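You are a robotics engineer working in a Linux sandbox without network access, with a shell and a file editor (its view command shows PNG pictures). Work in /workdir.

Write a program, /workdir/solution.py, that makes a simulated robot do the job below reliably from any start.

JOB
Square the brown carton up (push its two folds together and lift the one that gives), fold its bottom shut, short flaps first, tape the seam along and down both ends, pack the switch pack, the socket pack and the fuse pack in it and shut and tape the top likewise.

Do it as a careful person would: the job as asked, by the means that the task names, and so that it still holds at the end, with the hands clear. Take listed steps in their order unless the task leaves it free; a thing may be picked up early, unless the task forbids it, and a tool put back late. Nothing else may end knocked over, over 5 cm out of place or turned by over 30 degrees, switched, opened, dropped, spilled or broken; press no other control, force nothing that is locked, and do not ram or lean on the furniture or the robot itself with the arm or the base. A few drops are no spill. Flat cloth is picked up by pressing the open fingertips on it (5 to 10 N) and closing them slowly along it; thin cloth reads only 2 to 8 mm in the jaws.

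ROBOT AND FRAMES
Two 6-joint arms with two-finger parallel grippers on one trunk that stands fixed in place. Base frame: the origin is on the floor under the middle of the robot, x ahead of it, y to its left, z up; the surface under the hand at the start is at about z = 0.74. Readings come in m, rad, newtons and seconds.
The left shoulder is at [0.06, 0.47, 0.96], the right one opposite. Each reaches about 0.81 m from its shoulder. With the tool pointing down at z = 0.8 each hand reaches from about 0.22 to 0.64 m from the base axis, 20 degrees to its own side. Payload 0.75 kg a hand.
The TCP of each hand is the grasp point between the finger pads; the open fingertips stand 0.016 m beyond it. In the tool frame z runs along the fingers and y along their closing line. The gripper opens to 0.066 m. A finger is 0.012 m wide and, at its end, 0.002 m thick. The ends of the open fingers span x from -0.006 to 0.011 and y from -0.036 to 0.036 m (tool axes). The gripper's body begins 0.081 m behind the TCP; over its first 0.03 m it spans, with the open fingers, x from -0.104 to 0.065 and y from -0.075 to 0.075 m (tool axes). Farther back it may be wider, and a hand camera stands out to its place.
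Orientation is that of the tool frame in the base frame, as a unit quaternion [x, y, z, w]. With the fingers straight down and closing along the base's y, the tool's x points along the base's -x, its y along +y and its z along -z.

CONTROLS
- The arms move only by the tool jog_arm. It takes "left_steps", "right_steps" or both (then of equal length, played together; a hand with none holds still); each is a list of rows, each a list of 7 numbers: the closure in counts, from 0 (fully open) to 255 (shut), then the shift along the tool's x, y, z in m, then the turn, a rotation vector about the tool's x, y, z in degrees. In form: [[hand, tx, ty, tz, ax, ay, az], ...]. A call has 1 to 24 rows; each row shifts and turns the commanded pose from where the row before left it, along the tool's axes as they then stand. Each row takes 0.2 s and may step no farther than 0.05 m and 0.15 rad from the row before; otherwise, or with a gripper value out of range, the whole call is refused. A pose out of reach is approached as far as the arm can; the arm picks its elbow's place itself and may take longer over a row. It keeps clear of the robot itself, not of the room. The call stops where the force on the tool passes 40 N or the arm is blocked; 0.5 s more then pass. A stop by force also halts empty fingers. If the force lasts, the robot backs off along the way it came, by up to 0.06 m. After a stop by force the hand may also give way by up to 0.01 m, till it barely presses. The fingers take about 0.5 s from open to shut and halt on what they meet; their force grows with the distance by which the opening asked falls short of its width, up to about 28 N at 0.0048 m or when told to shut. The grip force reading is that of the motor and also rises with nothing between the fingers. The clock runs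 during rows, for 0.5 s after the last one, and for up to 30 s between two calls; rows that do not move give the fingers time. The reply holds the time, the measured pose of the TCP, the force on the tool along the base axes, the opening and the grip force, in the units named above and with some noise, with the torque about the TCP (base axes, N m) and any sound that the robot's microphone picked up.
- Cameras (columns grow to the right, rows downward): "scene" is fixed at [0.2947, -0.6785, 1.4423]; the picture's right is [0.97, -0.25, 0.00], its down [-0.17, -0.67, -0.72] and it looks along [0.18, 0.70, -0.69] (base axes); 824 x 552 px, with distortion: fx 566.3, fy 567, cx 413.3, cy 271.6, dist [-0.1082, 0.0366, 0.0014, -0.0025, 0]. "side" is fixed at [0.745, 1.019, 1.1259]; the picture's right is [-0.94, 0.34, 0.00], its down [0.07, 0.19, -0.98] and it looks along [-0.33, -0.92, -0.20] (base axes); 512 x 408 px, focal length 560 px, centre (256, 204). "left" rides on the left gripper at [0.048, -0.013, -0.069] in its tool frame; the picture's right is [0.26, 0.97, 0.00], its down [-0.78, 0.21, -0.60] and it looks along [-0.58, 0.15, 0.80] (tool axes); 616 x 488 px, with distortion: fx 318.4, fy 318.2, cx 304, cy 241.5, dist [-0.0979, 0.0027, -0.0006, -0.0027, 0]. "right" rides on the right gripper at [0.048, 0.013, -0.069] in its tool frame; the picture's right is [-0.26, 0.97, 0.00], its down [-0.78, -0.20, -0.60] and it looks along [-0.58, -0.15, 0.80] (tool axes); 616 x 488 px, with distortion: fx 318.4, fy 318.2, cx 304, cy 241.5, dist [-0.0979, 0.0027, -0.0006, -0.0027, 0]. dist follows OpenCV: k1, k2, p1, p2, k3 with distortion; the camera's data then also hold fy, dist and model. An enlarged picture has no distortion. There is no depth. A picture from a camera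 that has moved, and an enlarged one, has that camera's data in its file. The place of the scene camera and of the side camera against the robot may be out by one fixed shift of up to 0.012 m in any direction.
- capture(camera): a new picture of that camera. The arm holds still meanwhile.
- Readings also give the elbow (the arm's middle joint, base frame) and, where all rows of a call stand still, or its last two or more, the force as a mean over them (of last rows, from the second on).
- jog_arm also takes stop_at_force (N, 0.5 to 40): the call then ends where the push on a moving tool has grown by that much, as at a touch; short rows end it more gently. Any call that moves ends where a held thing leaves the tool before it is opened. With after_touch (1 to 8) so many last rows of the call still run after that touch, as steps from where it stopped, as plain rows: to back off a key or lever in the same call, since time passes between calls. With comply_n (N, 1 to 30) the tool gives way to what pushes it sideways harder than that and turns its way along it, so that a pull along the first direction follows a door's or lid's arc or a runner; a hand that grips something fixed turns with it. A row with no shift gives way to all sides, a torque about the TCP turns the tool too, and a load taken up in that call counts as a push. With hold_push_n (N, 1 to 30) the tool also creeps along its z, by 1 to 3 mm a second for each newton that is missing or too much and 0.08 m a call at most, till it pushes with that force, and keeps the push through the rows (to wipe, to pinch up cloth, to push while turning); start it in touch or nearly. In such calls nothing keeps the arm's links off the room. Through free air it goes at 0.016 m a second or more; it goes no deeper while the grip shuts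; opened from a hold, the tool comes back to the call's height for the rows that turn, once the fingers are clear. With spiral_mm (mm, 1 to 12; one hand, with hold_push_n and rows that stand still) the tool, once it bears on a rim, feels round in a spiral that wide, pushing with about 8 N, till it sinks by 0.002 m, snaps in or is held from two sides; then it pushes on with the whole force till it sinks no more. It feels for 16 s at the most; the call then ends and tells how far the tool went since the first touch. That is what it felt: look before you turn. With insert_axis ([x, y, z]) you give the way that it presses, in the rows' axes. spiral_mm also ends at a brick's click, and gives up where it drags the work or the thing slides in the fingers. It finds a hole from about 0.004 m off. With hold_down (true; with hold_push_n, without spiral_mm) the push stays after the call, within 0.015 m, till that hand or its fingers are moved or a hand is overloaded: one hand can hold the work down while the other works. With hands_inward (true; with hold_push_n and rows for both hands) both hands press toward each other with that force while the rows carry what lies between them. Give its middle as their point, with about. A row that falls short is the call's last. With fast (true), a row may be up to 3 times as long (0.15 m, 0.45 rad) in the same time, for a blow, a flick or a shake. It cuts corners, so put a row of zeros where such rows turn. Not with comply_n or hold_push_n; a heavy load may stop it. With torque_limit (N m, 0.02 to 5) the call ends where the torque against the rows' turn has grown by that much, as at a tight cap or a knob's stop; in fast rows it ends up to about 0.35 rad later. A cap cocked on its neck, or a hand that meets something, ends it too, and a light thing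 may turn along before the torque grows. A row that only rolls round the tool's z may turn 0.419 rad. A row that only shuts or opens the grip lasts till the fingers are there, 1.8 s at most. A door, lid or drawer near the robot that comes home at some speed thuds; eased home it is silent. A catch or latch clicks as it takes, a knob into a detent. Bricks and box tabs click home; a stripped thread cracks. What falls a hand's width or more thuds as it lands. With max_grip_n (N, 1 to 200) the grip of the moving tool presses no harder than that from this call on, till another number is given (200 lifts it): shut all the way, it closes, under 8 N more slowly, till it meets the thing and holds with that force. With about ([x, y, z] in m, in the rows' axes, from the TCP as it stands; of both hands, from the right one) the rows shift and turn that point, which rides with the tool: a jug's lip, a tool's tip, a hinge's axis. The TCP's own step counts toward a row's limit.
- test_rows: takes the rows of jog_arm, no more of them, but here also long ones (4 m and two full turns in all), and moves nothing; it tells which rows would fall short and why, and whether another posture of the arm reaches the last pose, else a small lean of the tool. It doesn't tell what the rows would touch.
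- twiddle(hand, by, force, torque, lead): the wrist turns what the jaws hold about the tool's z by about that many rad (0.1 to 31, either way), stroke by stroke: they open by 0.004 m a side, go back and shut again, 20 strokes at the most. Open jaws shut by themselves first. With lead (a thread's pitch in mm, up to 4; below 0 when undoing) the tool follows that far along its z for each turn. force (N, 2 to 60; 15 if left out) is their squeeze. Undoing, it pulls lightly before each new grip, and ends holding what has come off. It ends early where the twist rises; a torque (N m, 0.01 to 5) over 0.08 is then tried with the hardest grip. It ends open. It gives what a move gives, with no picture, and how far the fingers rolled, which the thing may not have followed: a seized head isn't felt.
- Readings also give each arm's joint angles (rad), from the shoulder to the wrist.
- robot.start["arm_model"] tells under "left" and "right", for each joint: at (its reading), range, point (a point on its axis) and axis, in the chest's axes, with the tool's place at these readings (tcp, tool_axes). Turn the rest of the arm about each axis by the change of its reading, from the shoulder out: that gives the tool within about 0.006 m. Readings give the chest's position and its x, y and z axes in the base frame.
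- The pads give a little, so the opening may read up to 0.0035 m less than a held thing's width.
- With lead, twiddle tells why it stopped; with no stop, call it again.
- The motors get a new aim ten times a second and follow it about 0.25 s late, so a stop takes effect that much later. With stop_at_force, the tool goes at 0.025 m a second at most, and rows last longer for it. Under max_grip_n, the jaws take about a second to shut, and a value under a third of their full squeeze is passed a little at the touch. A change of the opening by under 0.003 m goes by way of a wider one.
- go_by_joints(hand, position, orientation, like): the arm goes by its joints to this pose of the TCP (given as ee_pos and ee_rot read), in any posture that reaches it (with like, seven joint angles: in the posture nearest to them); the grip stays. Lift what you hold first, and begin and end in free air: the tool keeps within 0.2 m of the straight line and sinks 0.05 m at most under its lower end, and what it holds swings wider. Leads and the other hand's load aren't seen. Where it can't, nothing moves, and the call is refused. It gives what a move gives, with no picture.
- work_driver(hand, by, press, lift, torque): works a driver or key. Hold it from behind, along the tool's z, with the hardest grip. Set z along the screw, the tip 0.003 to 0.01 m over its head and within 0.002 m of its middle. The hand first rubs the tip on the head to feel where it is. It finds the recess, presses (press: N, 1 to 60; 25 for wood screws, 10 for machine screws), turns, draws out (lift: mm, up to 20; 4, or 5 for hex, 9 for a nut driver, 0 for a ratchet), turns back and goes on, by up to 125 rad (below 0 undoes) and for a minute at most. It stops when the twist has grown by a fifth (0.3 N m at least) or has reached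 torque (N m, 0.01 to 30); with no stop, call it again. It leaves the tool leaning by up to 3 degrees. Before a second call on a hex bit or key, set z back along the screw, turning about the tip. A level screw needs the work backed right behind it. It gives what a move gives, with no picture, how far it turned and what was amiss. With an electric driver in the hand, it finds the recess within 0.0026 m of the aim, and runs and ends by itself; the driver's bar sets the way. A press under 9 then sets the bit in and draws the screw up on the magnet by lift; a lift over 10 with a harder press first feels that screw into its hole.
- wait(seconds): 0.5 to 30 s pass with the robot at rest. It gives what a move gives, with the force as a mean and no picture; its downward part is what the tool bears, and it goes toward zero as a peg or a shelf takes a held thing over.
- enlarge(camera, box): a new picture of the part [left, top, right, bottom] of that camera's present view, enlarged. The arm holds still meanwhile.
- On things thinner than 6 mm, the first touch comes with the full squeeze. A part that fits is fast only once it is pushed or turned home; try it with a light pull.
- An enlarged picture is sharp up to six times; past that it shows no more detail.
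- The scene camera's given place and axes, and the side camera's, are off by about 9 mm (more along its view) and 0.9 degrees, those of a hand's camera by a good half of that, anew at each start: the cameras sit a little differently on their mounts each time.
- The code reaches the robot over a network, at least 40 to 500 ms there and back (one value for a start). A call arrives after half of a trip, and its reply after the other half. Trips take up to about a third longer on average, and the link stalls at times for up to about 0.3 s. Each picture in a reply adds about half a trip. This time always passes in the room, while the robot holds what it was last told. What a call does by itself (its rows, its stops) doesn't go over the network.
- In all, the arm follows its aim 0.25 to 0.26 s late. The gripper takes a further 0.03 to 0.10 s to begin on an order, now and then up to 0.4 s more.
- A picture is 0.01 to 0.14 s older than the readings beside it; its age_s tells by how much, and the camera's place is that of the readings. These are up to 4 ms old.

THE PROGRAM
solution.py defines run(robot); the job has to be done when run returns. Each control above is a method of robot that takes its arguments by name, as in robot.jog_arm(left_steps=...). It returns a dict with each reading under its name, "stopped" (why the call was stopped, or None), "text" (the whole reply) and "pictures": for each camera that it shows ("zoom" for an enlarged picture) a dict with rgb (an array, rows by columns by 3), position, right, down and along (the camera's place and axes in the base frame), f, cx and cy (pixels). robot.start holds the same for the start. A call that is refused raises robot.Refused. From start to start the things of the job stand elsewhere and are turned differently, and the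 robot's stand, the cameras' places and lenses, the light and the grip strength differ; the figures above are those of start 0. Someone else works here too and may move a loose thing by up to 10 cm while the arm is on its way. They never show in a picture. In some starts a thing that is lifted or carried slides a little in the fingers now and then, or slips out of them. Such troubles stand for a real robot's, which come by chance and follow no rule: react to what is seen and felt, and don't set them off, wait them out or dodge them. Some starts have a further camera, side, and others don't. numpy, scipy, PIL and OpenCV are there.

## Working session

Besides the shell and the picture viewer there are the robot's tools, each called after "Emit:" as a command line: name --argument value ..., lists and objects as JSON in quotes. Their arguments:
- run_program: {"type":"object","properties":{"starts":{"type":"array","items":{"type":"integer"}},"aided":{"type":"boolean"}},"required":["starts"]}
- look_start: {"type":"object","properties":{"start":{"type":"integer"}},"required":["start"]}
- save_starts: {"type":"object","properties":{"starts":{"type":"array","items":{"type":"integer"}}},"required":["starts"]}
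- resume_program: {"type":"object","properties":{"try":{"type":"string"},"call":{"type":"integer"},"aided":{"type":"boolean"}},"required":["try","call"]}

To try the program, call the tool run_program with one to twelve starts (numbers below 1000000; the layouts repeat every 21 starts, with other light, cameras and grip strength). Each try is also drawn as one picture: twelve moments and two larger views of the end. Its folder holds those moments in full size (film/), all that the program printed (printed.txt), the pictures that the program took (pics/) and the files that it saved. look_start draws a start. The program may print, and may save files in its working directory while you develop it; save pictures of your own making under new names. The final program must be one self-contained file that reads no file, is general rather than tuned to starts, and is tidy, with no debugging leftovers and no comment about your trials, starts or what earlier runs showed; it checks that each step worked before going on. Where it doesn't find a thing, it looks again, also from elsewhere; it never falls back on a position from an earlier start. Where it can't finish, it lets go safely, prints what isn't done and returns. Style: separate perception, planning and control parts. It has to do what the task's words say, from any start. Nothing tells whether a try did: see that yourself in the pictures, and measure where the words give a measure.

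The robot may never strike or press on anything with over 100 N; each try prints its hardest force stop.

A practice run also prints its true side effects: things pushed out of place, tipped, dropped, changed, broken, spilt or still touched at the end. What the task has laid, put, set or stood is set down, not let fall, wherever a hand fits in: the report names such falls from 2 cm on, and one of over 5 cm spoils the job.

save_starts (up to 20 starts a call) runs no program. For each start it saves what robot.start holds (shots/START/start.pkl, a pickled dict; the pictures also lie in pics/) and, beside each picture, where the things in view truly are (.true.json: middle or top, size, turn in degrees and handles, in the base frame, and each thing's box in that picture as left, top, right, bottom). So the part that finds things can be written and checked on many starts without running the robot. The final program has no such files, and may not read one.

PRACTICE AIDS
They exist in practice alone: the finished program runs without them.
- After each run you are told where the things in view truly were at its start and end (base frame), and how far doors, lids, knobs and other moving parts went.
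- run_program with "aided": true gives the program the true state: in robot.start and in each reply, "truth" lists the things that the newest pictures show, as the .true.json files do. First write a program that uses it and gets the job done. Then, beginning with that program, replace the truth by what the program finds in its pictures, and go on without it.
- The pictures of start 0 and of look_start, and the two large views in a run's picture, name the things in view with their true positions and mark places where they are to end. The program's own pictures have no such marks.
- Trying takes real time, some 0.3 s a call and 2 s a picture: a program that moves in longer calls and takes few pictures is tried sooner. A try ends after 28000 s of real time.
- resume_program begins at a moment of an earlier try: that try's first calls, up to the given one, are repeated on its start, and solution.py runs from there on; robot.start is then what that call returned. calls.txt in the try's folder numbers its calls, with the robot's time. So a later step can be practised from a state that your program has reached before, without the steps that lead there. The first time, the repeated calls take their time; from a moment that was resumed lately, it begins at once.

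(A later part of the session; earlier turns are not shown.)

```bash
cd /workdir && cat src/p8_eyes.py
```

```text
# ======================================================================================
# Perception: finding the things
# ======================================================================================

WIDE_REACHES = (14, 10, 6, 4, 2.5)               # pixels within which edges are sought, round by round

# Before the survey, everything low over the table or far out on it counts as taken.
UNSEEN = [block("unseen", (0.2, -0.8, 0.7), (1, 0.6, 0.86)), block("unseen", (0.66, -0.8, 0.7), (1, 0.6, 1.2))]


def leaflet_box(points):
    """The space that the slanted leaflet at the back of the table takes, from points seen on it."""
    points = points[(points[:, 2] > 0.79) & (points[:, 2] < 1.1) & (points[:, 0] > 0.55) & (np.abs(points[:, 1]) < 0.5)]
    if len(points) < 60:
        return block("leaflet", (0.7, -0.45, TABLE), (1, 0.4, 1.05))
    on = np.ones(len(points), bool)
    for tolerance in (0.08, 0.03, 0.012, 0.006):
        middle = np.median(points[on], axis=0)
        normal = np.linalg.svd(points[on] - middle, full_matrices=False)[2][2]
        on = np.abs((points - middle) @ normal) < tolerance
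    axes = frame(normal * np.sign(normal[0]), Z)
    across = np.percentile((points[on] - middle) @ axes[:, 0], (0.5, 99.5)) + (-0.03, 0.03)
    foot = (TABLE - middle[2]) / axes[2, 1]
    return block("leaflet", (across[0], foot, -0.003), (across[1], foot + 0.33, 0.1)).placed(middle, axes)


class Eyes:
    """Takes pictures with the hands' cameras and keeps the scene up to date from them."""

    def __init__(self, control, mover, scene):
        self.control, self.mover, self.planner, self.scene = control, mover, mover.planner, scene
        self.mounts = {hand: given_mount(control.reading, hand) for hand in HANDS}
        self.card = {hand: PLAIN_CARD for hand in HANDS}
        for hand in HANDS:
            control.arms[hand].camera = self.mounts[hand]

    def take(self, hand):
        control = self.control
        return View(control.capture(hand), hand, self.mounts[hand], control.arms,
                    {own: control.measured(own) for own in HANDS}, {own: control.width(own) for own in HANDS})

    def maps(self, views, colour):
        return [colour_map(view, colour, self.card) for view in views]

    def spot(self, views, colour, height, boxes, yaws, plane=None):
        """The best place for a footprint of that colour at that height: score, x, y, yaw."""
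        plane = plane or Plane(height)
        return plane.best_match(plane.mean(views, self.maps(views, colour))[0], boxes, yaws)

    def survey(self):
        """Look the table over, calibrate the arms by it and find everything."""
        self.scene.fixtures, views = UNSEEN, []
        for attempt in range(3):
            for hand in HANDS:
                self.mover.park(other(hand))
                for posture in SURVEY[hand]:
                    varied = np.array(posture) + attempt * vec(0.06, -0.04, 0, 0, -0.08, 0.25)
                    if self.mover.try_reach(hand, varied, hold=2):
                        views.append(self.take(hand))
            if self.study(views[-24:]):
                return
        raise Failure("not all of the things were found on the table")

    def study(self, views):
        calibration = Calibration(views, self.mounts)
        found = [self.spot(views, "card", 0.75, [block("", (-0.185, -0.125, -1), (0.185, 0.125, 1))],
                           range(-140, -39, 4), Plane(0.75, 0.006))]
        self.learn_card(views, Carton(*found[0][1:]))
        found += [self.spot(views, name, TABLE + size[2], Pack(name, 0, 0, 0, size).boxes(), range(0, 180, 6))
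                  for name, size in PACK_SIZES.items()]
        found.append(self.spot(views, "red", TABLE + 0.049, [GUN_PARTS[0], GUN_PARTS[2]], range(-180, 180, 4)))
        if min(score for score, *_ in found) < 0.3 or np.median(np.abs(calibration.misses())) > 1:
            return False
        count = len(calibration.values)

        def make(values):
            calibration.apply(values[:count])
            carton, *packs, gun = values[count:].reshape(-1, 3)
            self.scene.carton, self.scene.gun = Carton(*carton), Gun(*gun)
            self.scene.packs = {name: Pack(name, *place, size) for (name, size), place in zip(PACK_SIZES.items(), packs)}
            return self.scene.boxes(without=("unseen", "platform", "leaflet", "beyond"))

        values, support = fit_edges(make, np.r_[calibration.values, np.array(found)[:, 1:].ravel()],
                                    np.r_[Calibration.SPREAD, [0.02, 0.02, 5] * len(found)], views, [],
                                    reaches=(10, 6, 4, 2.5), spacing=0.012,
                                    further=lambda trial: calibration.residuals(trial[:count]))
        make(values)
        calibration.adopt(values[:count])
        self.scene.table = self.table_outline(views)
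        right_edge = self.scene.table[:, 1].min()
        self.scene.fixtures = [leaflet_box(calibration.points()),
                               block("beyond", (0.6, -1.2, TABLE), (1.2, right_edge - 0.03, 1.1))]
        return support > 0.5

    def learn_card(self, views, carton):
        """Colours are judged against that of the carton, as each camera sees it."""
        points = np.array([[carton.at(along, carton.rise, height) for along in np.linspace(-0.14, 0.14, 15)]
                           for height in np.linspace(-0.1, 0.1, 11)])
        for hand in HANDS:
            seen = np.vstack([view.sample(view.rgb, view.project(points))[
                view.sample(view.free.astype(np.uint8), view.project(points)) > 0]
                for view in views if view.hand == hand])
            if len(seen) > 30:
                self.card[hand] = np.median(tones(seen), axis=0)

    def table_outline(self, views):
        """A convex polygon round the things that is known to be table top."""
        plane = Plane(TABLE)
        wood = plane.mean(views, self.maps(views, "table"))[0] > 0.5
        things = [*self.scene.packs.values(), self.scene.gun]
        gaps = np.min([box.distance(plane.points) for thing in things for box in thing.boxes()], axis=0)
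        labels, _ = ndimage.label(ndimage.binary_opening(wood, iterations=3))
        near = np.unique(labels[(gaps < 0.04) & (labels > 0)])
        inside = np.isin(labels, near) | (gaps < 0.002)
        return cv2.convexHull(plane.points[inside][:, :2].astype(np.float32))[:, 0]

    def look(self, hands, target, distance, slope, earlier=(), side=None):
        """New views of the target, one from each of the hands, from other places than the earlier ones."""
        used = [view.position for view in earlier]
        for hand in hands:
            self.control.opening[hand] = OPEN
        for hand in sorted(hands, key=lambda own: np.linalg.norm(self.control.aimed(own)[0] - target)):
            for posture in self.planner.viewpoints(hand, target, distance, slope, used, side)[:60:20]:
                if self.mover.try_reach(hand, posture, hold=2):
                    arm = self.control.arms[hand]
                    used.append(arm.pose(posture, at=arm.camera[0])[0])
                    break
        return [self.take(hand) for hand in hands]

    def obstacles(self, without):
        """What may hide the thing of that name."""
        boxes = self.scene.boxes(without=(without, "leaflet", "beyond"))
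        for hand, arm in self.control.arms.items():
            point, tool = self.control.pose(hand)
            boxes += [Box(hand, point + tool @ (ball[:3] - TIP), tool, np.full(3, ball[3]))
                      for ball in arm.held if hand != without]
        return boxes

    def fit(self, make, starts, steps, spread, views, colour, name):
        """The values under which `make(values)` agrees with the views, and how well it does, from 0 to 1."""
        others = self.obstacles(name)
        values, cover = fit_outline(make, starts, steps, views, self.maps(views, colour), others)
        values, support = max((fit_edges(make, values, spread, views, others, reaches)
                               for reaches in (WIDE_REACHES[2:], WIDE_REACHES)), key=lambda result: result[1])
        return values, min(cover, support)

    def short_flap(self, carton, side, expected, views):
        """The carton with a short flap that leans into it, where its outline tells nothing, set by its edges."""
        def evidence(trial):
            solids = trial.boxes()
            flap = next(box for box in solids if box.name == f"carton upper flap {side}")
            return edge_evidence(flap, solids, others, views) - 0.1 * abs(trial.upper[side] - expected)

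        others, flaps = self.obstacles("carton"), carton.upper
        return max((replace(carton, upper=(*flaps[:side], angle, *flaps[side + 1:])) for angle in range(15, 100, 3)),
                   key=evidence)

    def find_carton(self, expected, likely=(), hands=HANDS, views=()):
        """Measure the carton's place and corner, and its upper flaps if other `likely` states are given."""
        count = 8 if likely and not expected.lying else 4

        def carton(values):
            upper = expected.upper if count == 4 else np.minimum(values[4:], 89)
            upper = (87, 87, *upper[2:]) if count == 8 and min(upper[2:]) > 25 else tuple(upper)
            return replace(expected, x=values[0], y=values[1], yaw=values[2], upper=upper,
                           corner=float(np.clip(values[3], 2, 140)))

        self.scene.carton, views = expected, list(views)
        for attempt in range(3):
            while len(views) < 2 * (attempt + 1):
                views += self.look(hands, expected.centre + 0.03 * Z, 0.37 + 0.03 * attempt, 50, views)
            starts = [vec(own.x, own.y, own.yaw, own.corner, *own.upper)[:count] for own in (expected, *likely)]
            if attempt:
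                starts += [starts[0] + np.r_[0.07 * heading(way)[:2], [0] * (count - 2)] for way in range(0, 360, 60)]
            values, quality = self.fit(lambda trial: carton(trial).boxes(), starts,
                                       vec(0.003, 0.003, 1.5, 2, 4, 4, 4, 4)[:count],
                                       vec(0.01, 0.01, 4, 5, 10, 10, 10, 10)[:count], views, "carton", "carton")
            if quality > 0.5:
                found = carton(values)
                for side in (0, 1):
                    if count == 8 and found.upper[side] > 20 and min(found.upper[2:]) <= 25:
                        found = self.short_flap(found, side, expected.upper[side], views)
                self.scene.carton = found
                return found
        raise Failure("the carton is not seen as it should be")

    def find_lying(self, expected, name, hand, distance):
        """Measure where a pack or the gun lies, from afar as well if it is not at its place."""
        def thing(values):
            return replace(expected, x=values[0], y=values[1], yaw=values[2])

        views, guess = [], expected
        for attempt in range(5):
            views += self.look([hand], guess.centre, distance + 0.12 * (attempt % 2), 65, views)
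            own = [box.placed(-Z * expected.centre[2], np.eye(3)) for box in thing((0, 0, 0)).boxes()]
            height = max(box.corners()[:, 2].max() for box in expected.boxes()) - 0.003
            score, *place = self.spot(views, name, height, own[:3:2], range(-180, 180, 6))
            starts = [vec(guess.x, guess.y, guess.yaw), vec(*place)]
            values, quality = self.fit(lambda trial: thing(trial).boxes(), starts, vec(0.002, 0.002, 1.5),
                                       vec(0.01, 0.01, 4), views, name, name)
            if quality > (0.5 if attempt or name == "gun" else 0.85):
                return thing(values)
            guess = thing(values) if quality > 0.5 else thing(place) if score > 0.25 else expected
        raise Failure(f"the {name} is not found")

    def find_pack(self, expected, hand="left"):
        self.scene.packs[expected.name] = expected
        self.scene.packs[expected.name] = self.find_lying(expected, expected.name, hand, 0.24)
        return self.scene.packs[expected.name]

    def find_gun(self):
        self.scene.gun = self.find_lying(self.scene.gun, "gun", "right", 0.3)
        return self.scene.gun

    def find_held(self, hand, grip, boxes, colour, views):
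        """Measure how a thing sits in a hand. None if the views do not show it."""
        point, tool = self.control.pose(hand)

        def seated(values):
            axes = grip.axes @ from_rotvec(np.radians(values[3:]))
            return Grip(grip.point + grip.axes @ values[:3], axes)

        def make(values):
            pose = seated(values).carried(point, tool)
            return [box.placed(*pose) for box in boxes]

        spread, others = vec(0.006, 0.003, 0.006, 2, 5, 2), self.obstacles(hand)
        values, quality = fit_edges(make, np.zeros(6), spread, views, others, WIDE_REACHES)
        if quality < 0.85:
            shifted = [fit_edges(make, sign * start, spread, views, others, WIDE_REACHES)
                       for start in np.diag(2.5 * spread)[::2] for sign in (1, -1)]
            shifted.append(self.fit(make, [np.zeros(6)], spread / 3, spread, views, colour, hand))
            values, quality = max([(values, quality + 0.05), *shifted], key=lambda result: result[1])
        return seated(values) if quality > 0.5 else None
```

```bash
cd /workdir && cat src/p6_views.py src/p7_fitting.py
```

```text
# ======================================================================================
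# Perception: pictures and calibration
# ======================================================================================

# Postures from which the hands' cameras see the whole table, with every joint at varied angles.
SURVEY = {"left": [[0.98, 0.21, 1.71, 0.06, 0.7, 0.44], [1.07, 0.31, 1.73, -0.96, 1.09, -0.72],
                   [0.69, 0.6, 0.96, 0.1, 1.83, 0.34], [0.73, 0.56, 0.76, 0.4, 1.69, 0.68],
                   [0.18, 0.27, 1.29, 0.52, 1.68, -0.55], [-0.28, 0.15, 1.93, 1.02, 1.55, 0.06],
                   [-0.01, 0.01, 2.05, -2.33, -1.43, 2.46], [0.91, 0.62, 0.8, 2.78, -1.47, 1.74]],
          "right": [[0.78, 0.22, 1.46, 0.11, 1.36, 0.47], [1.09, 0.4, 1.48, -0.61, 1.69, 0.55],
                    [1.11, 0.19, 1.92, -0.84, 1.3, -0.51], [1.2, 0.31, 1.11, -0.61, 1.77, -2.16],
                    [1.05, 0.76, 0.88, -0.85, 1.96, -1.43], [0.41, 0.41, 0.94, -0.43, 1.99, -1.66],
                    [-0.04, 0.1, 1.55, 0.58, 1.58, -0.42], [-0.24, 0.05, 1.86, -2.14, -1.45, -2.33]]}
FINGER_OUTLINE = np.array([[x, y, z] for xs, ys, z in (((-0.003, 0.008), (0, 0.003), 0.016),
                                                       ((-0.047, 0.021), (0.012, 0.042), -0.056))
                           for x in xs for y in ys])
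BALL = unit([point for point in itertools.product((-1, 0, 1), repeat=3) if any(point)])


def camera_pose(picture):
    return np.array(picture["position"]), np.column_stack([picture[key] for key in ("right", "down", "along")])


def given_mount(reading, hand):
    """The place of a hand's camera in the tool's frame, as the robot gives it."""
    position, axes = camera_pose(reading["pictures"][hand])
    tool = Rotation.from_quat(reading[hand + "_ee_rot"]).as_matrix()
    return tool.T @ (position - reading[hand + "_ee_pos"]), from_rotvec(to_rotvec(tool.T @ axes))


class View:
    """A picture from a hand's camera, freed of distortion. `free` is false where it shows the robot."""

    def __init__(self, picture, hand, mount, arms, postures, openings):
        self.arms, self.hand, self.postures, self.openings = arms, hand, dict(postures), dict(openings)
        self.f, self.middle = picture["f"], vec(picture["cx"], picture["cy"])
        pinhole = np.array([[self.f, 0, self.middle[0]], [0, self.f, self.middle[1]], [0, 0, 1]])
        lens = pinhole + np.diag([0, picture.get("fy", self.f) - self.f, 0])
        self.rgb = cv2.undistort(np.ascontiguousarray(picture["rgb"][..., :3]), lens,
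                                 np.array(picture.get("dist", [0.0] * 5)), None, pinhole)
        position, axes = camera_pose(picture)
        tool = from_rotvec(to_rotvec(axes)) @ mount[1].T
        fine = arms[hand].read_joints(position - tool @ mount[0], tool, postures[hand][4] < 0)
        if np.abs(fine - postures[hand]).max() < 0.015:
            self.postures[hand] = fine
        self.place()

    @cached_property
    def smooth(self):
        """The picture with even grain in light and shade."""
        return np.sqrt(cv2.GaussianBlur(self.rgb.astype(np.float32), (0, 0), 0.7) + 4)

    def place(self):
        """Work out the camera's pose and the robot's outline from the arms' present calibration."""
        arm = self.arms[self.hand]
        point, tool = arm.pose(self.postures[self.hand], at=np.zeros(3))
        self.position, self.axes = point + tool @ arm.camera[0], tool @ arm.camera[1]
        hidden = np.zeros(self.rgb.shape[:2], np.uint8)
        for side in (1, -1):
            finger = (FINGER_OUTLINE + self.openings[self.hand] / 2 * Y) * vec(1, side, 1)
            self.paint(hidden, point + finger @ tool.T)
        partner = other(self.hand)
        centres, radii = self.arms[partner].spheres(self.postures[partner], self.openings[partner])
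        first = FINGERS + len(BODY_SPHERES)
        for k, (centre, radius) in enumerate(zip(centres, radii + 0.012)):
            if not first <= k < first + len(self.arms[partner].held):
                self.paint(hidden, centre + radius * BALL)
        self.free = cv2.dilate(hidden, np.ones((11, 11), np.uint8)) == 0

    def paint(self, image, points, scale=1.0):
        """Fill in the outline of a convex body, in an image of that scale."""
        if ((points - self.position) @ self.axes[:, 2]).max() > 0.01:
            pixels = (np.clip(self.project(points), -9999, 9999) + 0.5) * scale - 0.5
            cv2.fillConvexPoly(image, cv2.convexHull(np.round(16 * pixels).astype(np.int32)), 1, shift=4)

    def rays(self, pixels):
        flat = (pixels - self.middle) / self.f
        return np.concatenate([flat, np.ones_like(flat[..., :1])], -1) @ self.axes.T

    def project(self, points):
        """Pixels of points; those behind the camera land far outside the picture."""
        local = (points - self.position) @ self.axes
        return self.middle + self.f * local[..., :2] / np.maximum(local[..., 2:], 0.005)

    def sample(self, image, pixels):
        """An image's values at pixels (rows by columns by 2), 0 outside of it."""
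        return cv2.remap(image, np.clip(pixels, -9, 9999).astype(np.float32), None, cv2.INTER_LINEAR)


def match_views(views):
    """Pairs of features: the indices of the two views, and the two rays in their cameras' axes."""
    sift, features, pairs = cv2.SIFT_create(1200, contrastThreshold=0.015), [], []
    for view in views:
        free = ndimage.binary_erosion(view.free, iterations=4).astype(np.uint8)
        keys, codes = sift.detectAndCompute(cv2.cvtColor(view.rgb, cv2.COLOR_RGB2GRAY), free)
        if len(keys) < 20:
            features.append(None)
            continue
        flat = (np.array([key.pt for key in keys]) - 0.25 - view.middle) / view.f
        features.append((np.c_[flat, np.ones(len(flat))], np.sqrt(codes / codes.sum(1, keepdims=True))))
    for i, j in itertools.combinations([k for k, own in enumerate(features) if own is not None], 2):
        likeness = features[i][1] @ features[j][1].T
        best = likeness.argmax(1)
        rows = np.arange(len(best))
        nearest = likeness[rows, best]
        mutual = nearest >= likeness.max(0)[best]
        likeness[rows, best] = 0
        good = mutual & (1 - nearest < 0.6 * (1 - likeness.max(1)))
        if good.sum() < 12:
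            continue
        a, b = features[i][0][good], features[j][0][best[good]]
        _, agree = cv2.findEssentialMat(a[:, :2], b[:, :2], np.eye(3), cv2.RANSAC, 0.99, 1.2 / views[i].f, 300)
        if agree is not None and np.count_nonzero(agree) >= 12:
            chosen = np.random.default_rng(0).permutation(np.flatnonzero(agree))[:60]
            pairs += [(i, j, a[k], b[k]) for k in chosen]
    if len(pairs) < 100:
        raise Failure("the pictures have too little in common to calibrate the arms")
    return [np.array(column) for column in zip(*pairs)]


def softened(misses, scale, weights=1.0):
    """Residuals whose squares grow only slowly for misses beyond the scale."""
    return np.sign(misses) * scale * np.sqrt(weights * np.log1p((misses / scale) ** 2))


class Calibration:
    """Joint offsets, arm seats and camera mounts under which the rays of matched features meet."""

    SPREAD = np.tile(np.r_[[0.05] * 6, [0.005] * 3, [0.01] * 2, [0.004] * 3, [0.007] * 3], 2)

    def __init__(self, views, mounts):
        self.views, self.mounts = views, mounts
        self.first, self.second, *self.rays = match_views(views)
        self.values = np.zeros(len(self.SPREAD))
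        for scale in (12, 3, 1):
            self.values = least_squares(self.residuals, self.values, x_scale=self.SPREAD, max_nfev=12,
                                        args=(scale,)).x
        self.adopt(self.values)

    def apply(self, values):
        for hand, own in zip(HANDS, values.reshape(2, -1)):
            arm, views = self.views[0].arms[hand], [view for view in self.views if view.hand == hand]
            arm.offsets, arm.seat = own[:6], (own[6:9], from_rotvec([*own[9:11], 0]))
            arm.camera = self.mounts[hand][0] + own[11:14], from_rotvec(own[14:]) @ self.mounts[hand][1]
            poses = arm.pose(np.array([view.postures[hand] for view in views]), at=arm.camera[0])
            for view, position, tool in zip(views, *poses):
                view.position, view.axes = position, tool @ arm.camera[1]

    def adopt(self, values):
        self.values = values
        self.apply(values)
        for view in self.views:
            view.place()

    def ray_pairs(self):
        positions, axes = (np.array(own) for own in zip(*((view.position, view.axes) for view in self.views)))
        a, b = (np.einsum("nij,nj->ni", axes[index], rays) for index, rays in zip((self.first, self.second), self.rays))
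        return positions[self.first], positions[self.second] - positions[self.first], a, b

    def misses(self):
        """By how many pixels the rays of each pair miss each other."""
        _, base, a, b = self.ray_pairs()
        across_a, across_b = np.cross(base, a), np.cross(base, b)
        return self.views[0].f * (across_a * b).sum(1) / np.sqrt((across_a ** 2 + across_b ** 2).sum(1))

    def residuals(self, values, scale=1.0):
        self.apply(values)
        return np.r_[softened(self.misses(), scale, 0.5), 2 * values / self.SPREAD]

    def points(self):
        """Where the rays meet."""
        origin, base, a, b = self.ray_pairs()
        normal = np.cross(a, b)
        depth = (np.cross(base, b) * normal).sum(1) / np.maximum((normal ** 2).sum(1), 1e-9)
        sound = (np.abs(self.misses()) < 1) & (depth > 0.1) & (np.linalg.norm(normal, axis=1) > 0.15)
        return (origin + depth[:, None] * a)[sound]


# ======================================================================================
# Perception: fitting models to pictures
# ======================================================================================

def tones(rgb):
    """Logarithms of red over green, blue over green, and brightness."""
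    red, green, blue = np.moveaxis(np.log(np.asarray(rgb, np.float32) + 6), -1, 0)
    return np.stack([red - green, blue - green, np.maximum(red, green)], -1)


def between(values, low, high, soft):
    return np.clip(np.minimum(values - low, high - values) / soft + 0.5, 0, 1)


# Ranges of the three tones, counted from those of the flat carton.
PLAIN_CARD = vec(0.22, -0.33, 5.15)
COLOURS = {"card": ((-0.16, 0.16), (-0.2, 0.14), (-0.5, 0.6)),
           "carton": ((-0.09, 0.13), (-0.2, 0.09), (-1.5, 0.45)),
           "table": ((-0.14, 0.12), (0.08, 0.33), (-1.9, -0.25)),
           "switch pack": ((-2, -0.42), (-4, -0.1), (-1.3, 1.5)),
           "socket pack": ((-0.6, -0.2), (0.12, 0.6), (-2.6, -0.25)),
           "fuse pack": ((0.14, 0.9), (-3, -0.17), (-1.1, 1.5)),
           "red": ((0.32, 3), (-0.22, 0.6), (-1.8, 1.5)),
           "gun": ((0.12, 3), (-3, 0.6), (-1.8, 1.5))}


def colour_map(view, colour, card):
    """How well each pixel has the colour, from 0 to 1. `card` holds each camera's tones of the carton."""
    values = tones(cv2.GaussianBlur(view.rgb, (0, 0), 1.0)) - card[view.hand]
    return np.prod([between(values[..., k], *COLOURS[colour][k], soft)
                    for k, soft in enumerate((0.05, 0.05, 0.2))], axis=0).astype(np.float32)


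class Plane:
    """A level grid over the table, on which the views can be laid."""

    def __init__(self, height, step=0.004, low=(0.1, -0.68), high=(0.86, 0.42)):
        self.step = step
        xs, ys = np.arange(low[0], high[0], step), np.arange(low[1], high[1], step)
        self.points = np.stack([*np.meshgrid(xs, ys), np.full((len(ys), len(xs)), height)], -1)

    def mean(self, views, images):
        """The images' mean at each point, and the weight of the views behind it."""
        total = weight = 0
        for view, image in zip(views, images):
            pixels = view.project(self.points)
            seen = view.sample(view.free.astype(np.float32), pixels) * unit(view.position - self.points)[..., 2] ** 2
            total, weight = total + seen * view.sample(image, pixels), weight + seen
        return (total / np.maximum(weight, 1e-3)).astype(np.float32), weight

    def best_match(self, values, boxes, yaws, rim=0.012):
        """Where the boxes' footprint has high values inside and low ones round it: score, x, y, yaw."""
        size = math.ceil((max(np.linalg.norm(box.corners()[:, :2], axis=1).max() for box in boxes) + rim) / self.step)
        patch = np.dstack([*np.meshgrid(*[np.arange(-size, size + 1) * self.step] * 2), np.zeros((2 * size + 1,) * 2)])
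        best = (-1.0, 0, 0, 0)
        for yaw in yaws:
            gap = np.min([box.distance(patch @ turn(Z, yaw) + box.centre[2] * Z) for box in boxes], axis=0)
            inside, around = gap < 0, (gap > 0) & (gap < rim)
            score = cv2.filter2D(values, -1, inside / inside.sum() - 0.8 * around / around.sum(),
                                 borderType=cv2.BORDER_CONSTANT)
            at = np.unravel_index(score.argmax(), score.shape)
            best = max(best, (float(score[at]), *self.points[at][:2], yaw))
        return best


def fit_outline(make, starts, steps, views, maps, others, scale=0.3):
    """Search for the values whose solids, `make(values)`, best cover the colour in the views.

    Returns them with the share of their outline's area that has the colour.
    """
    evidence, known = [], []
    nearest = [min(np.linalg.norm(box.centre - view.position) for box in make(starts[0])) for view in views]
    for view, colour, depth in zip(views, maps, nearest):
        covered = (~view.free).astype(np.uint8)
        for box in others:
            if np.linalg.norm(box.centre - view.position) < depth + 0.03:
                view.paint(covered, box.corners())
        known.append(cv2.resize(1 - covered.astype(np.float32), None, fx=scale, fy=scale, interpolation=cv2.INTER_AREA))
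        evidence.append(cv2.resize(colour - 0.45, None, fx=scale, fy=scale, interpolation=cv2.INTER_AREA) * known[-1])

    def cover(values, images):
        bodies, total = [box.corners() for box in make(values)], 0.0
        for view, image in zip(views, images):
            mask = np.zeros(image.shape, np.uint8)
            for body in bodies:
                view.paint(mask, body, scale)
            total += float((image * mask).sum())
        return total

    def climb(values, score, factor):
        for _ in range(12):
            before = score
            for step in np.diag(steps * factor):
                for sign in (1, -1):
                    while (trial := cover(values + sign * step, evidence)) > score + 2:
                        values, score = values + sign * step, trial
            if score == before:
                break
        return score, values

    climbed = [climb(values, cover(values, evidence), 4) for values in map(np.array, starts)]
    score, values = max(climbed, key=lambda result: result[0])
    for factor in (2, 1, 0.5):
        score, values = climb(values, score, factor)
    area = cover(values, known)
    return values, (score / area + 0.45 if area > 25 else 0.0)


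def match_edges(view, solids, others, points, directions, reach):
    """For edge points that the view shows: their index, normal, found place along it, and weight."""
    index = np.flatnonzero(~np.any([box.hides(points, view.position) for box in solids + others], axis=0))
    pixels = view.project(points[index])
    tangent = view.project(points[index] + 0.001 * directions[index]) - pixels
    length = np.linalg.norm(tangent, axis=1)
    tangent = tangent / np.maximum(length, 1e-6)[:, None]
    normal = tangent[:, ::-1] * vec(-1, 1)
    offsets = np.arange(-reach - 1, reach + 1.1, 0.5)
    lines = pixels[:, None] + offsets[:, None] * normal[:, None]
    if not len(index):
        return index, normal, np.zeros(0), np.zeros(0), np.zeros(0, bool)
    body = np.zeros((2 * view.free.shape[0], 2 * view.free.shape[1]), np.uint8)
    for box in solids:
        view.paint(body, box.corners(), 2.0)
    within = view.sample(body, 2 * lines + 0.5) > 0
    middle = len(offsets) // 2
    outline = within[:, middle - 2] != within[:, middle + 2]
    usable = (view.sample(view.free.astype(np.uint8), lines).all(1) & (length > 0.25)
              & (outline | within.all(1)))
    profile = sum(view.sample(view.smooth, lines + along * tangent[:, None]) for along in (-2, 0, 2)) / 3
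    change = np.linalg.norm(profile[:, 2:] - profile[:, :-2], axis=-1)
    peaks = (change[:, 1:-1] >= change[:, :-2]) & (change[:, 1:-1] >= change[:, 2:])
    liking = peaks * np.sqrt(change[:, 1:-1]) * np.exp(-0.5 * (offsets[2:-2] / reach) ** 2)
    best, rows = liking.argmax(1) + 1, np.arange(len(index))
    before, peak, after = (change[rows, best + k] for k in (-1, 0, 1))
    found = offsets[best + 1] + 0.25 * np.clip((after - before) / np.maximum(2 * peak - before - after, 1e-6), -1, 1)
    weight = peaks.any(1) * np.clip((peak - 0.12) / 0.5, 0, 1) * np.where(outline, 1, 0.6)
    return [column[usable] for column in (index, normal, (pixels * normal).sum(1) + found, weight, outline)]


def edge_evidence(box, solids, others, views):
    """How much more of a box's edges, as far as the solids leave them in sight, is seen than is missed."""
    points, directions = box.edges(0.008)
    points, directions = box.centre + (points * box.half) @ box.axes.T, directions @ box.axes.T
    return sum((match_edges(view, solids, others, points, directions, 1.5)[3] - 0.2).sum() for view in views)


def fit_edges(make, values, spread, views, others, reaches, spacing=0.008, further=None):
    """Refine values so that the edges of `make(values)` lie on edges in the views.

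    Returns them with the share of the outline that does. `further(values)` gives more residuals.
    """
    start = np.array(values, float)
    samples = [box.edges(spacing) for box in make(start)]

    def edge_points(solids):
        return np.vstack([box.centre + (own * box.half) @ box.axes.T for box, (own, _) in zip(solids, samples)])

    for reach in reaches:
        solids = make(values)
        directions = np.vstack([own @ box.axes.T for box, (_, own) in zip(solids, samples)])
        matches = [match_edges(view, solids, others, edge_points(solids), directions, reach) for view in views]
        weight, outline = (np.concatenate([match[k] for match in matches]) for k in (3, 4))

        def misses(trial):
            points = edge_points(make(trial))
            return np.concatenate([(view.project(points[index]) * normal).sum(1) - found
                                   for view, (index, normal, found, _, _) in zip(views, matches)])

        def residuals(trial):
            return np.r_[softened(misses(trial), reach / 3, weight), (trial - start) / spread,
                         further(trial) if further else ()]

        values = least_squares(residuals, values, x_scale=spread, max_nfev=6).x
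    agree = (np.abs(misses(values)) < 1.5) & (weight > 0.15) & outline
    return values, agree.sum() / max(outline.sum(), 15)
```

```bash
cd /workdir && cat src/p3_control.py src/p4_planning.py
```

```text
# ======================================================================================
# Control
# ======================================================================================

FRICTION_LAG = vec(0.0045, 0.011, 0.009, 0.003, 0.003, 0.005)    # rad that each joint trails its aim
SOFTNESS = np.array([[0, 0.0026, 0.003, 0.014, 0.014, 0],        # rad that it gives for each N m of gravity
                     [0.0115, 0.0055, 0.004, 0.02, 0.011, 0.02]])    # and of a push
ROWS_PER_CALL = 24


class Control:
    """Plays joint paths as jog rows, with friction, gravity and the wanted push fed forward."""

    def __init__(self, robot):
        self.robot = robot
        self.arms = {hand: Arm(hand) for hand in HANDS}
        self.reading = robot.start
        self.sounds = []
        self.aim, self.command, self.trend, self.push = {}, {}, {}, {}
        self.opening = {hand: OPEN for hand in HANDS}
        self.adrift = set(HANDS)                 # hands whose commanded pose is not known exactly
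        for hand in HANDS:
            self.take_over(hand)

    def note(self, reply):
        if "left_ee_pos" in reply:
            self.reading = reply
        for line in reply.get("text", "").splitlines():
            if "heard:" in line:
                self.sounds += [sound.strip() for sound in line.split("heard:")[1].split(",")]
        return reply

    def measured(self, hand):
        """Joint angles now; they are worked out from the tool's pose, which is read more finely."""
        read = np.delete(self.reading[hand + "_joint angles"], 2)
        tool = Rotation.from_quat(self.reading[hand + "_ee_rot"]).as_matrix()
        fine = self.arms[hand].read_joints(np.array(self.reading[hand + "_ee_pos"]), tool, read[4] < 0)
        return fine if np.abs(fine - read).max() < 0.015 else read

    def take_over(self, hand):
        """Go on from where the hand is."""
        self.aim[hand] = self.measured(hand)
        self.command[hand] = self.arms[hand].read_pose(self.aim[hand])
        self.trend[hand], self.push[hand] = np.zeros(6), np.zeros(3)

    def pose(self, hand):
        return self.arms[hand].pose(self.measured(hand))

    def aimed(self, hand):
        return self.arms[hand].pose(self.aim[hand])

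    def shortfall(self, hand):
        """From the fingertips to where they are told to be."""
        return self.aimed(hand)[0] - self.pose(hand)[0]

    def width(self, hand):
        return self.reading[hand + "_grip_width"]

    def check_hold(self, hand, width):
        if abs(self.width(hand) - width) > 0.008:
            raise Slip(f"the {hand} hand lost what it held")

    def feed_forward(self, hand, q, trend, push):
        arm = self.arms[hand]
        ahead = q + FRICTION_LAG * trend - (SOFTNESS * arm.torques(q, push)).sum(0)
        return arm.read_pose(np.clip(ahead, JOINT_RANGE[:, 0] + 0.002, JOINT_RANGE[:, 1] - 0.002))

    def rows(self, hand, path, pushes):
        """Jog rows for a joint path, each with the state that it leaves. A new push sets in over the first rows."""
        closure = round(255 * (1 - self.opening[hand] / OPEN))
        last, trend, (point, tool) = self.aim[hand], self.trend[hand], self.command[hand]
        out = []
        for k, q in enumerate(path):
            trend = np.clip(trend + (q - last) / 0.0007, -1, 1)
            last, force = q, pushes[k] + (self.push[hand] - pushes[0]) * max(0, 1 - (k + 1) / min(len(path), 4))
            goal, goal_tool = self.feed_forward(hand, q, trend, force)
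            shift, twist = tool.T @ (goal - point), to_rotvec(tool.T @ goal_tool)
            shift *= min(1, 0.049 / max(np.linalg.norm(shift), 1e-9))
            twist *= min(1, 0.149 / max(np.linalg.norm(twist), 1e-9))
            point, tool = point + tool @ shift, tool @ from_rotvec(twist)
            out.append(([closure, *shift.tolist(), *np.degrees(twist).tolist()], (q, trend, force, (point, tool))))
        return out

    def play(self, paths, hold=0, push=None, squeeze=0, **options):
        """Play the hands' joint paths together. Returns why the move was stopped, or None.

        The fingertips push with the forces in `push`, and toward each other with `squeeze`.
        """
        count = max(len(path) for path in paths.values()) + hold
        paths = {hand: np.array([*path, *[path[-1]] * (count - len(path))]) for hand, path in paths.items()}
        pushes = {hand: np.zeros((count, 3)) + (push or {}).get(hand, 0) for hand in paths}
        if squeeze:
            tips = {hand: self.arms[hand].pose(path)[0] for hand, path in paths.items()}
            pushes = {hand: own + squeeze * unit(tips[other(hand)] - tips[hand]) for hand, own in pushes.items()}
        rows = {hand: self.rows(hand, path, pushes[hand]) for hand, path in paths.items()}
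        for first in range(0, count, ROWS_PER_CALL):
            parts = {hand: own[first:first + ROWS_PER_CALL] for hand, own in rows.items()}
            steps = {hand + "_steps": [row for row, _ in part] for hand, part in parts.items()}
            stopped = self.note(self.robot.jog_arm(**steps, **options))["stopped"]
            for hand, part in parts.items():
                self.aim[hand], self.trend[hand], self.push[hand], self.command[hand] = part[-1][1]
            if stopped or any(np.linalg.norm(self.shortfall(hand)) > 0.085 for hand in parts):
                for hand in HANDS:
                    self.take_over(hand)
                self.adrift = set(HANDS)
                return stopped or "an arm fell short"
        return None

    def settle(self, hand, tolerance=0.004):
        """In free air: put the hand on its aim by its joints if it has come to rest off it."""
        q = self.aim[hand]
        askew = np.linalg.norm(to_rotvec(self.pose(hand)[1].T @ self.aimed(hand)[1]))
        if hand not in self.adrift and np.linalg.norm(self.shortfall(hand)) < tolerance and askew < 0.025:
            return
        trend = np.clip((q - self.measured(hand)) / 0.003, -1, 1)
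        point, tool = self.feed_forward(hand, q, trend, np.zeros(3))
        try:
            self.note(self.robot.go_by_joints(hand=hand, position=point.tolist(), like=np.insert(q, 2, 0).tolist(),
                                              orientation=Rotation.from_matrix(tool).as_quat().tolist()))
        except self.robot.Refused:
            self.take_over(hand)
            return
        self.command[hand], self.trend[hand] = (point, tool), trend
        self.adrift.discard(hand)

    def grip(self, hand, opening, **options):
        self.opening[hand] = opening
        return self.play({hand: [self.aim[hand]]}, **options)

    def wait(self, seconds):
        self.note(self.robot.wait(seconds=seconds))

    def capture(self, hand):
        return self.note(self.robot.capture(camera=hand))["pictures"][hand]


# ======================================================================================
# Planning: paths
# ======================================================================================

@dataclass
class Plan:
    """One way to do a move with one hand: its stages are lists of fingertip poses."""
    stages: list
    cost: float = 0.0
    label: object = None
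    path: np.ndarray = None
    room: float = -1.0
    score: float = -99.0


class Planner:
    """Finds joint paths that keep the arms within their range and clear of the scene."""

    def __init__(self, control, scene):
        self.control, self.scene, self.arms = control, scene, control.arms
        self.random = np.random.default_rng(0)

    def clearance(self, hand, q, boxes, opening=None, touch=(), partner=None):
        """Least distance of each posture from the table, the boxes and the other arm.

        Fingers and load may touch what `touch` names; `partner` is the other arm's posture.
        """
        arm = self.arms[hand]
        centres, radii = arm.spheres(np.nan_to_num(q), self.control.opening[hand] if opening is None else opening)
        may_touch = np.arange(len(radii)) < FINGERS
        first = FINGERS + len(BODY_SPHERES)
        may_touch[first:first + len(arm.held)] = True
        gaps = centres[..., 2] - TABLE - radii + ("table" in touch) * may_touch
        for box in boxes:
            gaps = np.minimum(gaps, box.distance(centres) - radii + box.name.startswith(tuple(touch)) * may_touch)
        from_base = np.linalg.norm(centres - (arm.shoulder - 0.05 * Z), axis=-1) - 0.085 - radii
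        gaps[..., :-4] = np.minimum(gaps, from_base)[..., :-4]
        if partner is not None:
            others, other_radii = self.arms[other(hand)].spheres(partner, self.control.opening[other(hand)])
            apart = np.linalg.norm(centres[..., :, None, :] - others[..., None, :, :], axis=-1) - other_radii
            gaps = np.minimum(gaps, apart.min(-1) - radii)
        return gaps.min(-1)

    def rank(self, hand, plans, boxes, opening=None, touch=(), flips=(False, True), room=0.015):
        """The plans that the arm can follow, best first, each with its joint path."""
        arm, out = self.arms[hand], []
        for plan in plans:
            points, tools = interpolate([pose for stage in plan.stages for pose in stage])
            for flipped in flips:
                path = arm.joints(points, tools, flipped)
                margin = min(joint_margin(path).min(), 0.6 - np.abs(np.diff(path, axis=0)).max(initial=0))
                if not margin > 0.015:
                    continue
                gap = self.clearance(hand, path, boxes, opening, touch).min()
                travel = np.abs(path[0] - self.control.aim[hand]).sum()
                score = min(margin / 0.2, 1) + 2 * min(gap / room, 1) - plan.cost - 0.02 * travel
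                out.append(replace(plan, path=path, room=gap, score=score))
        return sorted(out, key=lambda plan: -plan.score)

    def pair(self, ranked, least=-0.004):
        """The best plans for both hands, of equally many stages, that keep the hands apart."""
        options = sorted(itertools.product(ranked["left"][:8], ranked["right"][:8]),
                         key=lambda both: -both[0].score - both[1].score)
        best = None
        for left, right in options:
            if min(left.room, right.room) < least:
                continue
            joints = {}
            for hand, plan in zip(HANDS, (left, right)):
                poses = [pose for stage in plan.stages for pose in stage]
                joints[hand] = self.arms[hand].joints(*map(np.array, zip(*poses)), plan.path[0, 4] < 0)
            apart = self.clearance("left", joints["left"], [], touch=("table",), partner=joints["right"]).min()
            score = left.score + right.score + 2 * min(apart / 0.015, 1)
            if apart > least and (best is None or score > best[0]):
                best = score, {"left": left, "right": right}
        if best is None:
            raise Failure("the hands cannot both reach their places")
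        return best[1]

    def along(self, ways, step):
        """Joint paths that take each hand straight through its poses, all in step."""
        ways = {hand: [self.control.aimed(hand), *poses] for hand, poses in ways.items()}
        paths = {hand: [] for hand in ways}
        for k in range(len(next(iter(ways.values()))) - 1):
            count = max(len(interpolate(way[k:k + 2], step, 0.11)[0]) - 1 for way in ways.values())
            share = np.arange(1, count + 1)[:, None] / count
            for hand, way in ways.items():
                (p0, r0), (p1, r1) = way[k:k + 2]
                paths[hand] += list(self.arms[hand].joints(
                    p0 + (p1 - p0) * share, r0 @ from_rotvec(to_rotvec(r0.T @ r1) * share),
                    self.control.aim[hand][4] < 0))
        for hand, path in paths.items():
            last = self.control.aim[hand]
            for k, q in enumerate(path):             # hold still at a pose that cannot be taken
                usable = np.abs(q - last).max() < 1.0 and np.all(np.abs(q - np.clip(q, *JOINT_RANGE.T)) < 0.1)
                path[k] = last = np.clip(q, *JOINT_RANGE.T) if usable else last
        return paths

    def joint_line(self, hand, postures):
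        """Rows along straight joint moves. The wrist bends through straight with all else still."""
        corners = [postures[0]]
        for a, b in zip(postures, postures[1:]):
            if a[4] * b[4] < 0:
                middle = a + (b - a) * a[4] / (a[4] - b[4])
                corners += [np.r_[middle[:4], math.copysign(0.26, end[4]), middle[5]] for end in (a, b)]
            corners.append(b)
        path = []
        for a, b in zip(corners, corners[1:]):
            points, tools = self.arms[hand].pose(a + (b - a) * np.linspace(0, 1, 9)[:, None])
            twists = np.arccos(np.clip(((tools[1:] * tools[:-1]).sum((1, 2)) - 1) / 2, -1, 1))
            count = math.ceil(max(8 * np.linalg.norm(np.diff(points, axis=0), axis=1).max() / 0.038,
                                  8 * twists.max() / 0.12, np.abs(b - a).max() / 0.15, 1))
            path += list(a + (b - a) * np.arange(1, count + 1)[:, None] / count)

    def transit(self, hand, goal, allowed=None):
        """A path through free air to the posture, or None. `allowed` may rule out postures."""
        arm, start = self.arms[hand], self.control.aim[hand]
        boxes, partner = self.scene.boxes(), self.control.aim[other(hand)]
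        ends = self.clearance(hand, np.array([start, goal]), boxes, partner=partner)

        def lifted(q, height):
            """The posture higher up. A wrist that is nearly straight stays as it is, so as not to spin."""
            point, tool = arm.pose(q)
            high = arm.joints(point + height * Z, arm.within_reach(point + height * Z, tool), q[4] < 0)
            return high if abs(q[4]) > 0.55 else np.r_[high[:3], q[3:]]

        def routes():
            for up, down in sorted(itertools.product((0, 0.06, 0.13, 0.2), repeat=2), key=sum):
                yield [lifted(q, height) for q, height in ((start, up), (goal, down)) if height]
            for attempt in range(400):
                spread = (0.1 + attempt / 600) * vec(1, 0.7, 0.7, 1.5, 1.2, 1.5)
                vias = [start + (goal - start) * share + spread * self.random.normal(vec(0, -1, 0, 0, 0, 0))
                        for share in ((0.5,), (0.2, 0.8))[attempt % 2]]
                if attempt % 3 == 0:
                    up, down = self.random.uniform(0.03, 0.15, 2)
                    vias = [lifted(start, up), *vias, lifted(goal, down)]
                yield vias

        best = None
        for vias in routes():
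            if any(not joint_margin(q) > 0.05 for q in vias):
                continue
            path = self.joint_line(hand, [start, *vias, goal])
            if allowed is not None and not allowed(path):
                continue
            points = arm.pose(path)[0]
            needed = np.minimum.reduce([np.full(len(path), 0.03)] + [
                gap - 0.004 + 0.15 * np.linalg.norm(points - arm.pose(q)[0], axis=1)
                for gap, q in zip(ends, (start, goal))])
            gaps = self.clearance(hand, path, boxes, partner=partner)
            spare = (gaps - needed).min()
            if spare >= 0:
                return path
            if np.all(gaps > np.minimum(needed - 0.012, 0.008)) and (best is None or spare > best[0]):
                best = spare, path
        return None if best is None else best[1]

    def viewpoints(self, hand, target, distance, slope, used, side):
        """Postures from which a hand's camera sees the target over the fingers, best first.

        The view should look down by about `slope`, differ from those from the places `used`
        and come from the level direction `side`, if there is one.
        """
        arm, partner = self.arms[hand], self.control.aim[other(hand)]
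        bearing, down, roll, flipped = (own.ravel() for own in np.meshgrid(
            np.arange(0, 360, 15), np.arange(25, 86, 10), np.arange(0, 360, 30), (False, True)))
        sight = axis_turns(2, np.radians(bearing)) @ axis_turns(1, np.radians(90 + down))
        tools = sight @ axis_turns(2, np.radians(roll)) @ turn(X, -15) @ arm.camera[1].T
        eyes = target - distance * sight[..., 2]
        q = arm.joints(eyes + tools @ (TIP - arm.camera[0]), tools, flipped)
        able = joint_margin(q) > 0.1
        q, eyes, down = q[able], eyes[able], down[able]
        gap = self.clearance(hand, q, self.scene.boxes(), OPEN, partner=partner)
        score = (np.minimum(joint_margin(q) / 0.3, 1) + 2 * np.minimum(gap / 0.05, 1) - np.abs(down - slope) / 25
                 - 0.2 * np.abs(q - self.control.aim[hand]).sum(1))
        if side is not None:
            score -= 4 * np.linalg.norm(unit((eyes - target)[:, :2]) - side[:2], axis=1)
        for place in used:
            score -= 3 * np.clip((unit(eyes - target) @ unit(place - target) - 0.6) / 0.4, 0, 1)
        centres, radii = self.arms[other(hand)].spheres(partner)
        for share in (0.35, 0.6, 0.85):
            apart = np.linalg.norm((target + share * (eyes - target))[:, None] - centres, axis=-1) - radii
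            score -= np.clip(1 - apart.min(1) / 0.08, 0, 2)
        return [q[k] for k in np.argsort(-score) if gap[k] > 0.025]


class Mover:
    """Carries out planned moves."""

    def __init__(self, control, planner):
        self.control, self.planner, self.arms = control, planner, control.arms

    def follow(self, ways, step=0.02, hold=0, **options):
        """Move the hands straight through their poses. Returns why they stopped, or None."""
        return self.control.play(self.planner.along(ways, step), hold, **options)

    def insist(self, ways, limit=0.025):
        """Follow the poses one by one, leading each hand by what the load holds it back.

        Returns whether the hands got through.
        """
        lead = {hand: np.zeros(3) for hand in ways}
        for poses in zip(*ways.values()):
            goals = dict(zip(ways, poses))
            if self.follow({hand: [(point + lead[hand], tool)] for hand, (point, tool) in goals.items()}, 0.01):
                return False
            for hand, (point, _) in goals.items():
                if np.linalg.norm(point - self.control.pose(hand)[0]) > 0.035:
                    return False
                behind = self.control.shortfall(hand)
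                lead[hand] = 0.8 * behind * min(1, limit / max(np.linalg.norm(behind), 1e-6))
        return True

    def shift(self, hand, by, step=0.02, **options):
        point, tool = self.control.aimed(hand)
        return self.follow({hand: [(point + by, tool)]}, step, **options)

    def try_reach(self, hand, goal, allowed=None, hold=0):
        """Bring a hand to a posture through free air. Returns whether it got there."""
        for _ in range(3):
            path = self.planner.transit(hand, goal, allowed)
            if path is None:
                break
            stopped = self.control.play({hand: path}, hold)
            if stopped and "left the tool" in stopped:
                if len(self.arms[hand].held):
                    raise Slip(f"the {hand} hand lost what it held")
            elif stopped:
                self.shift(hand, 0.03 * Z)
            elif np.abs(self.control.measured(hand) - goal).max() < 0.15:
                return True
            else:
                self.control.take_over(hand)
                self.control.adrift.add(hand)
        return False

    def reach(self, hand, goal, allowed=None):
        """Put a hand exactly into a posture, parking the other one if it is in the way."""
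        if not self.try_reach(hand, goal, allowed):
            if not len(self.arms[other(hand)].held):
                self.park(other(hand))
            if not self.try_reach(hand, goal, allowed):
                raise Failure(f"the {hand} hand finds no free way")
        self.control.settle(hand)

    def reach_both(self, goals):
        """Bring both hands to their postures, first the one whose goal the other does not block."""
        def blocked(hand):
            return self.planner.clearance(hand, goals[hand], [], touch=("table",),
                                          partner=self.control.aim[other(hand)]) < 0.03
        order = sorted(HANDS, key=blocked)
        if blocked(order[0]):
            self.park(order[1])
        for hand in order:
            self.reach(hand, goals[hand])
        if np.abs(self.control.aim[order[0]] - goals[order[0]]).max() > 0.05:
            self.reach(order[0], goals[order[0]])

    def park(self, hand):
        """Take a hand up to its own side, away from the table."""
        now = self.control.aim[hand]
        goal = vec(0.25, -0.35, 1.75, np.clip(now[3], -0.6, 0.6), math.copysign(0.8, now[4]), now[5])
        path = self.planner.transit(hand, goal)
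        if path is not None:
            self.control.play({hand: path})
```

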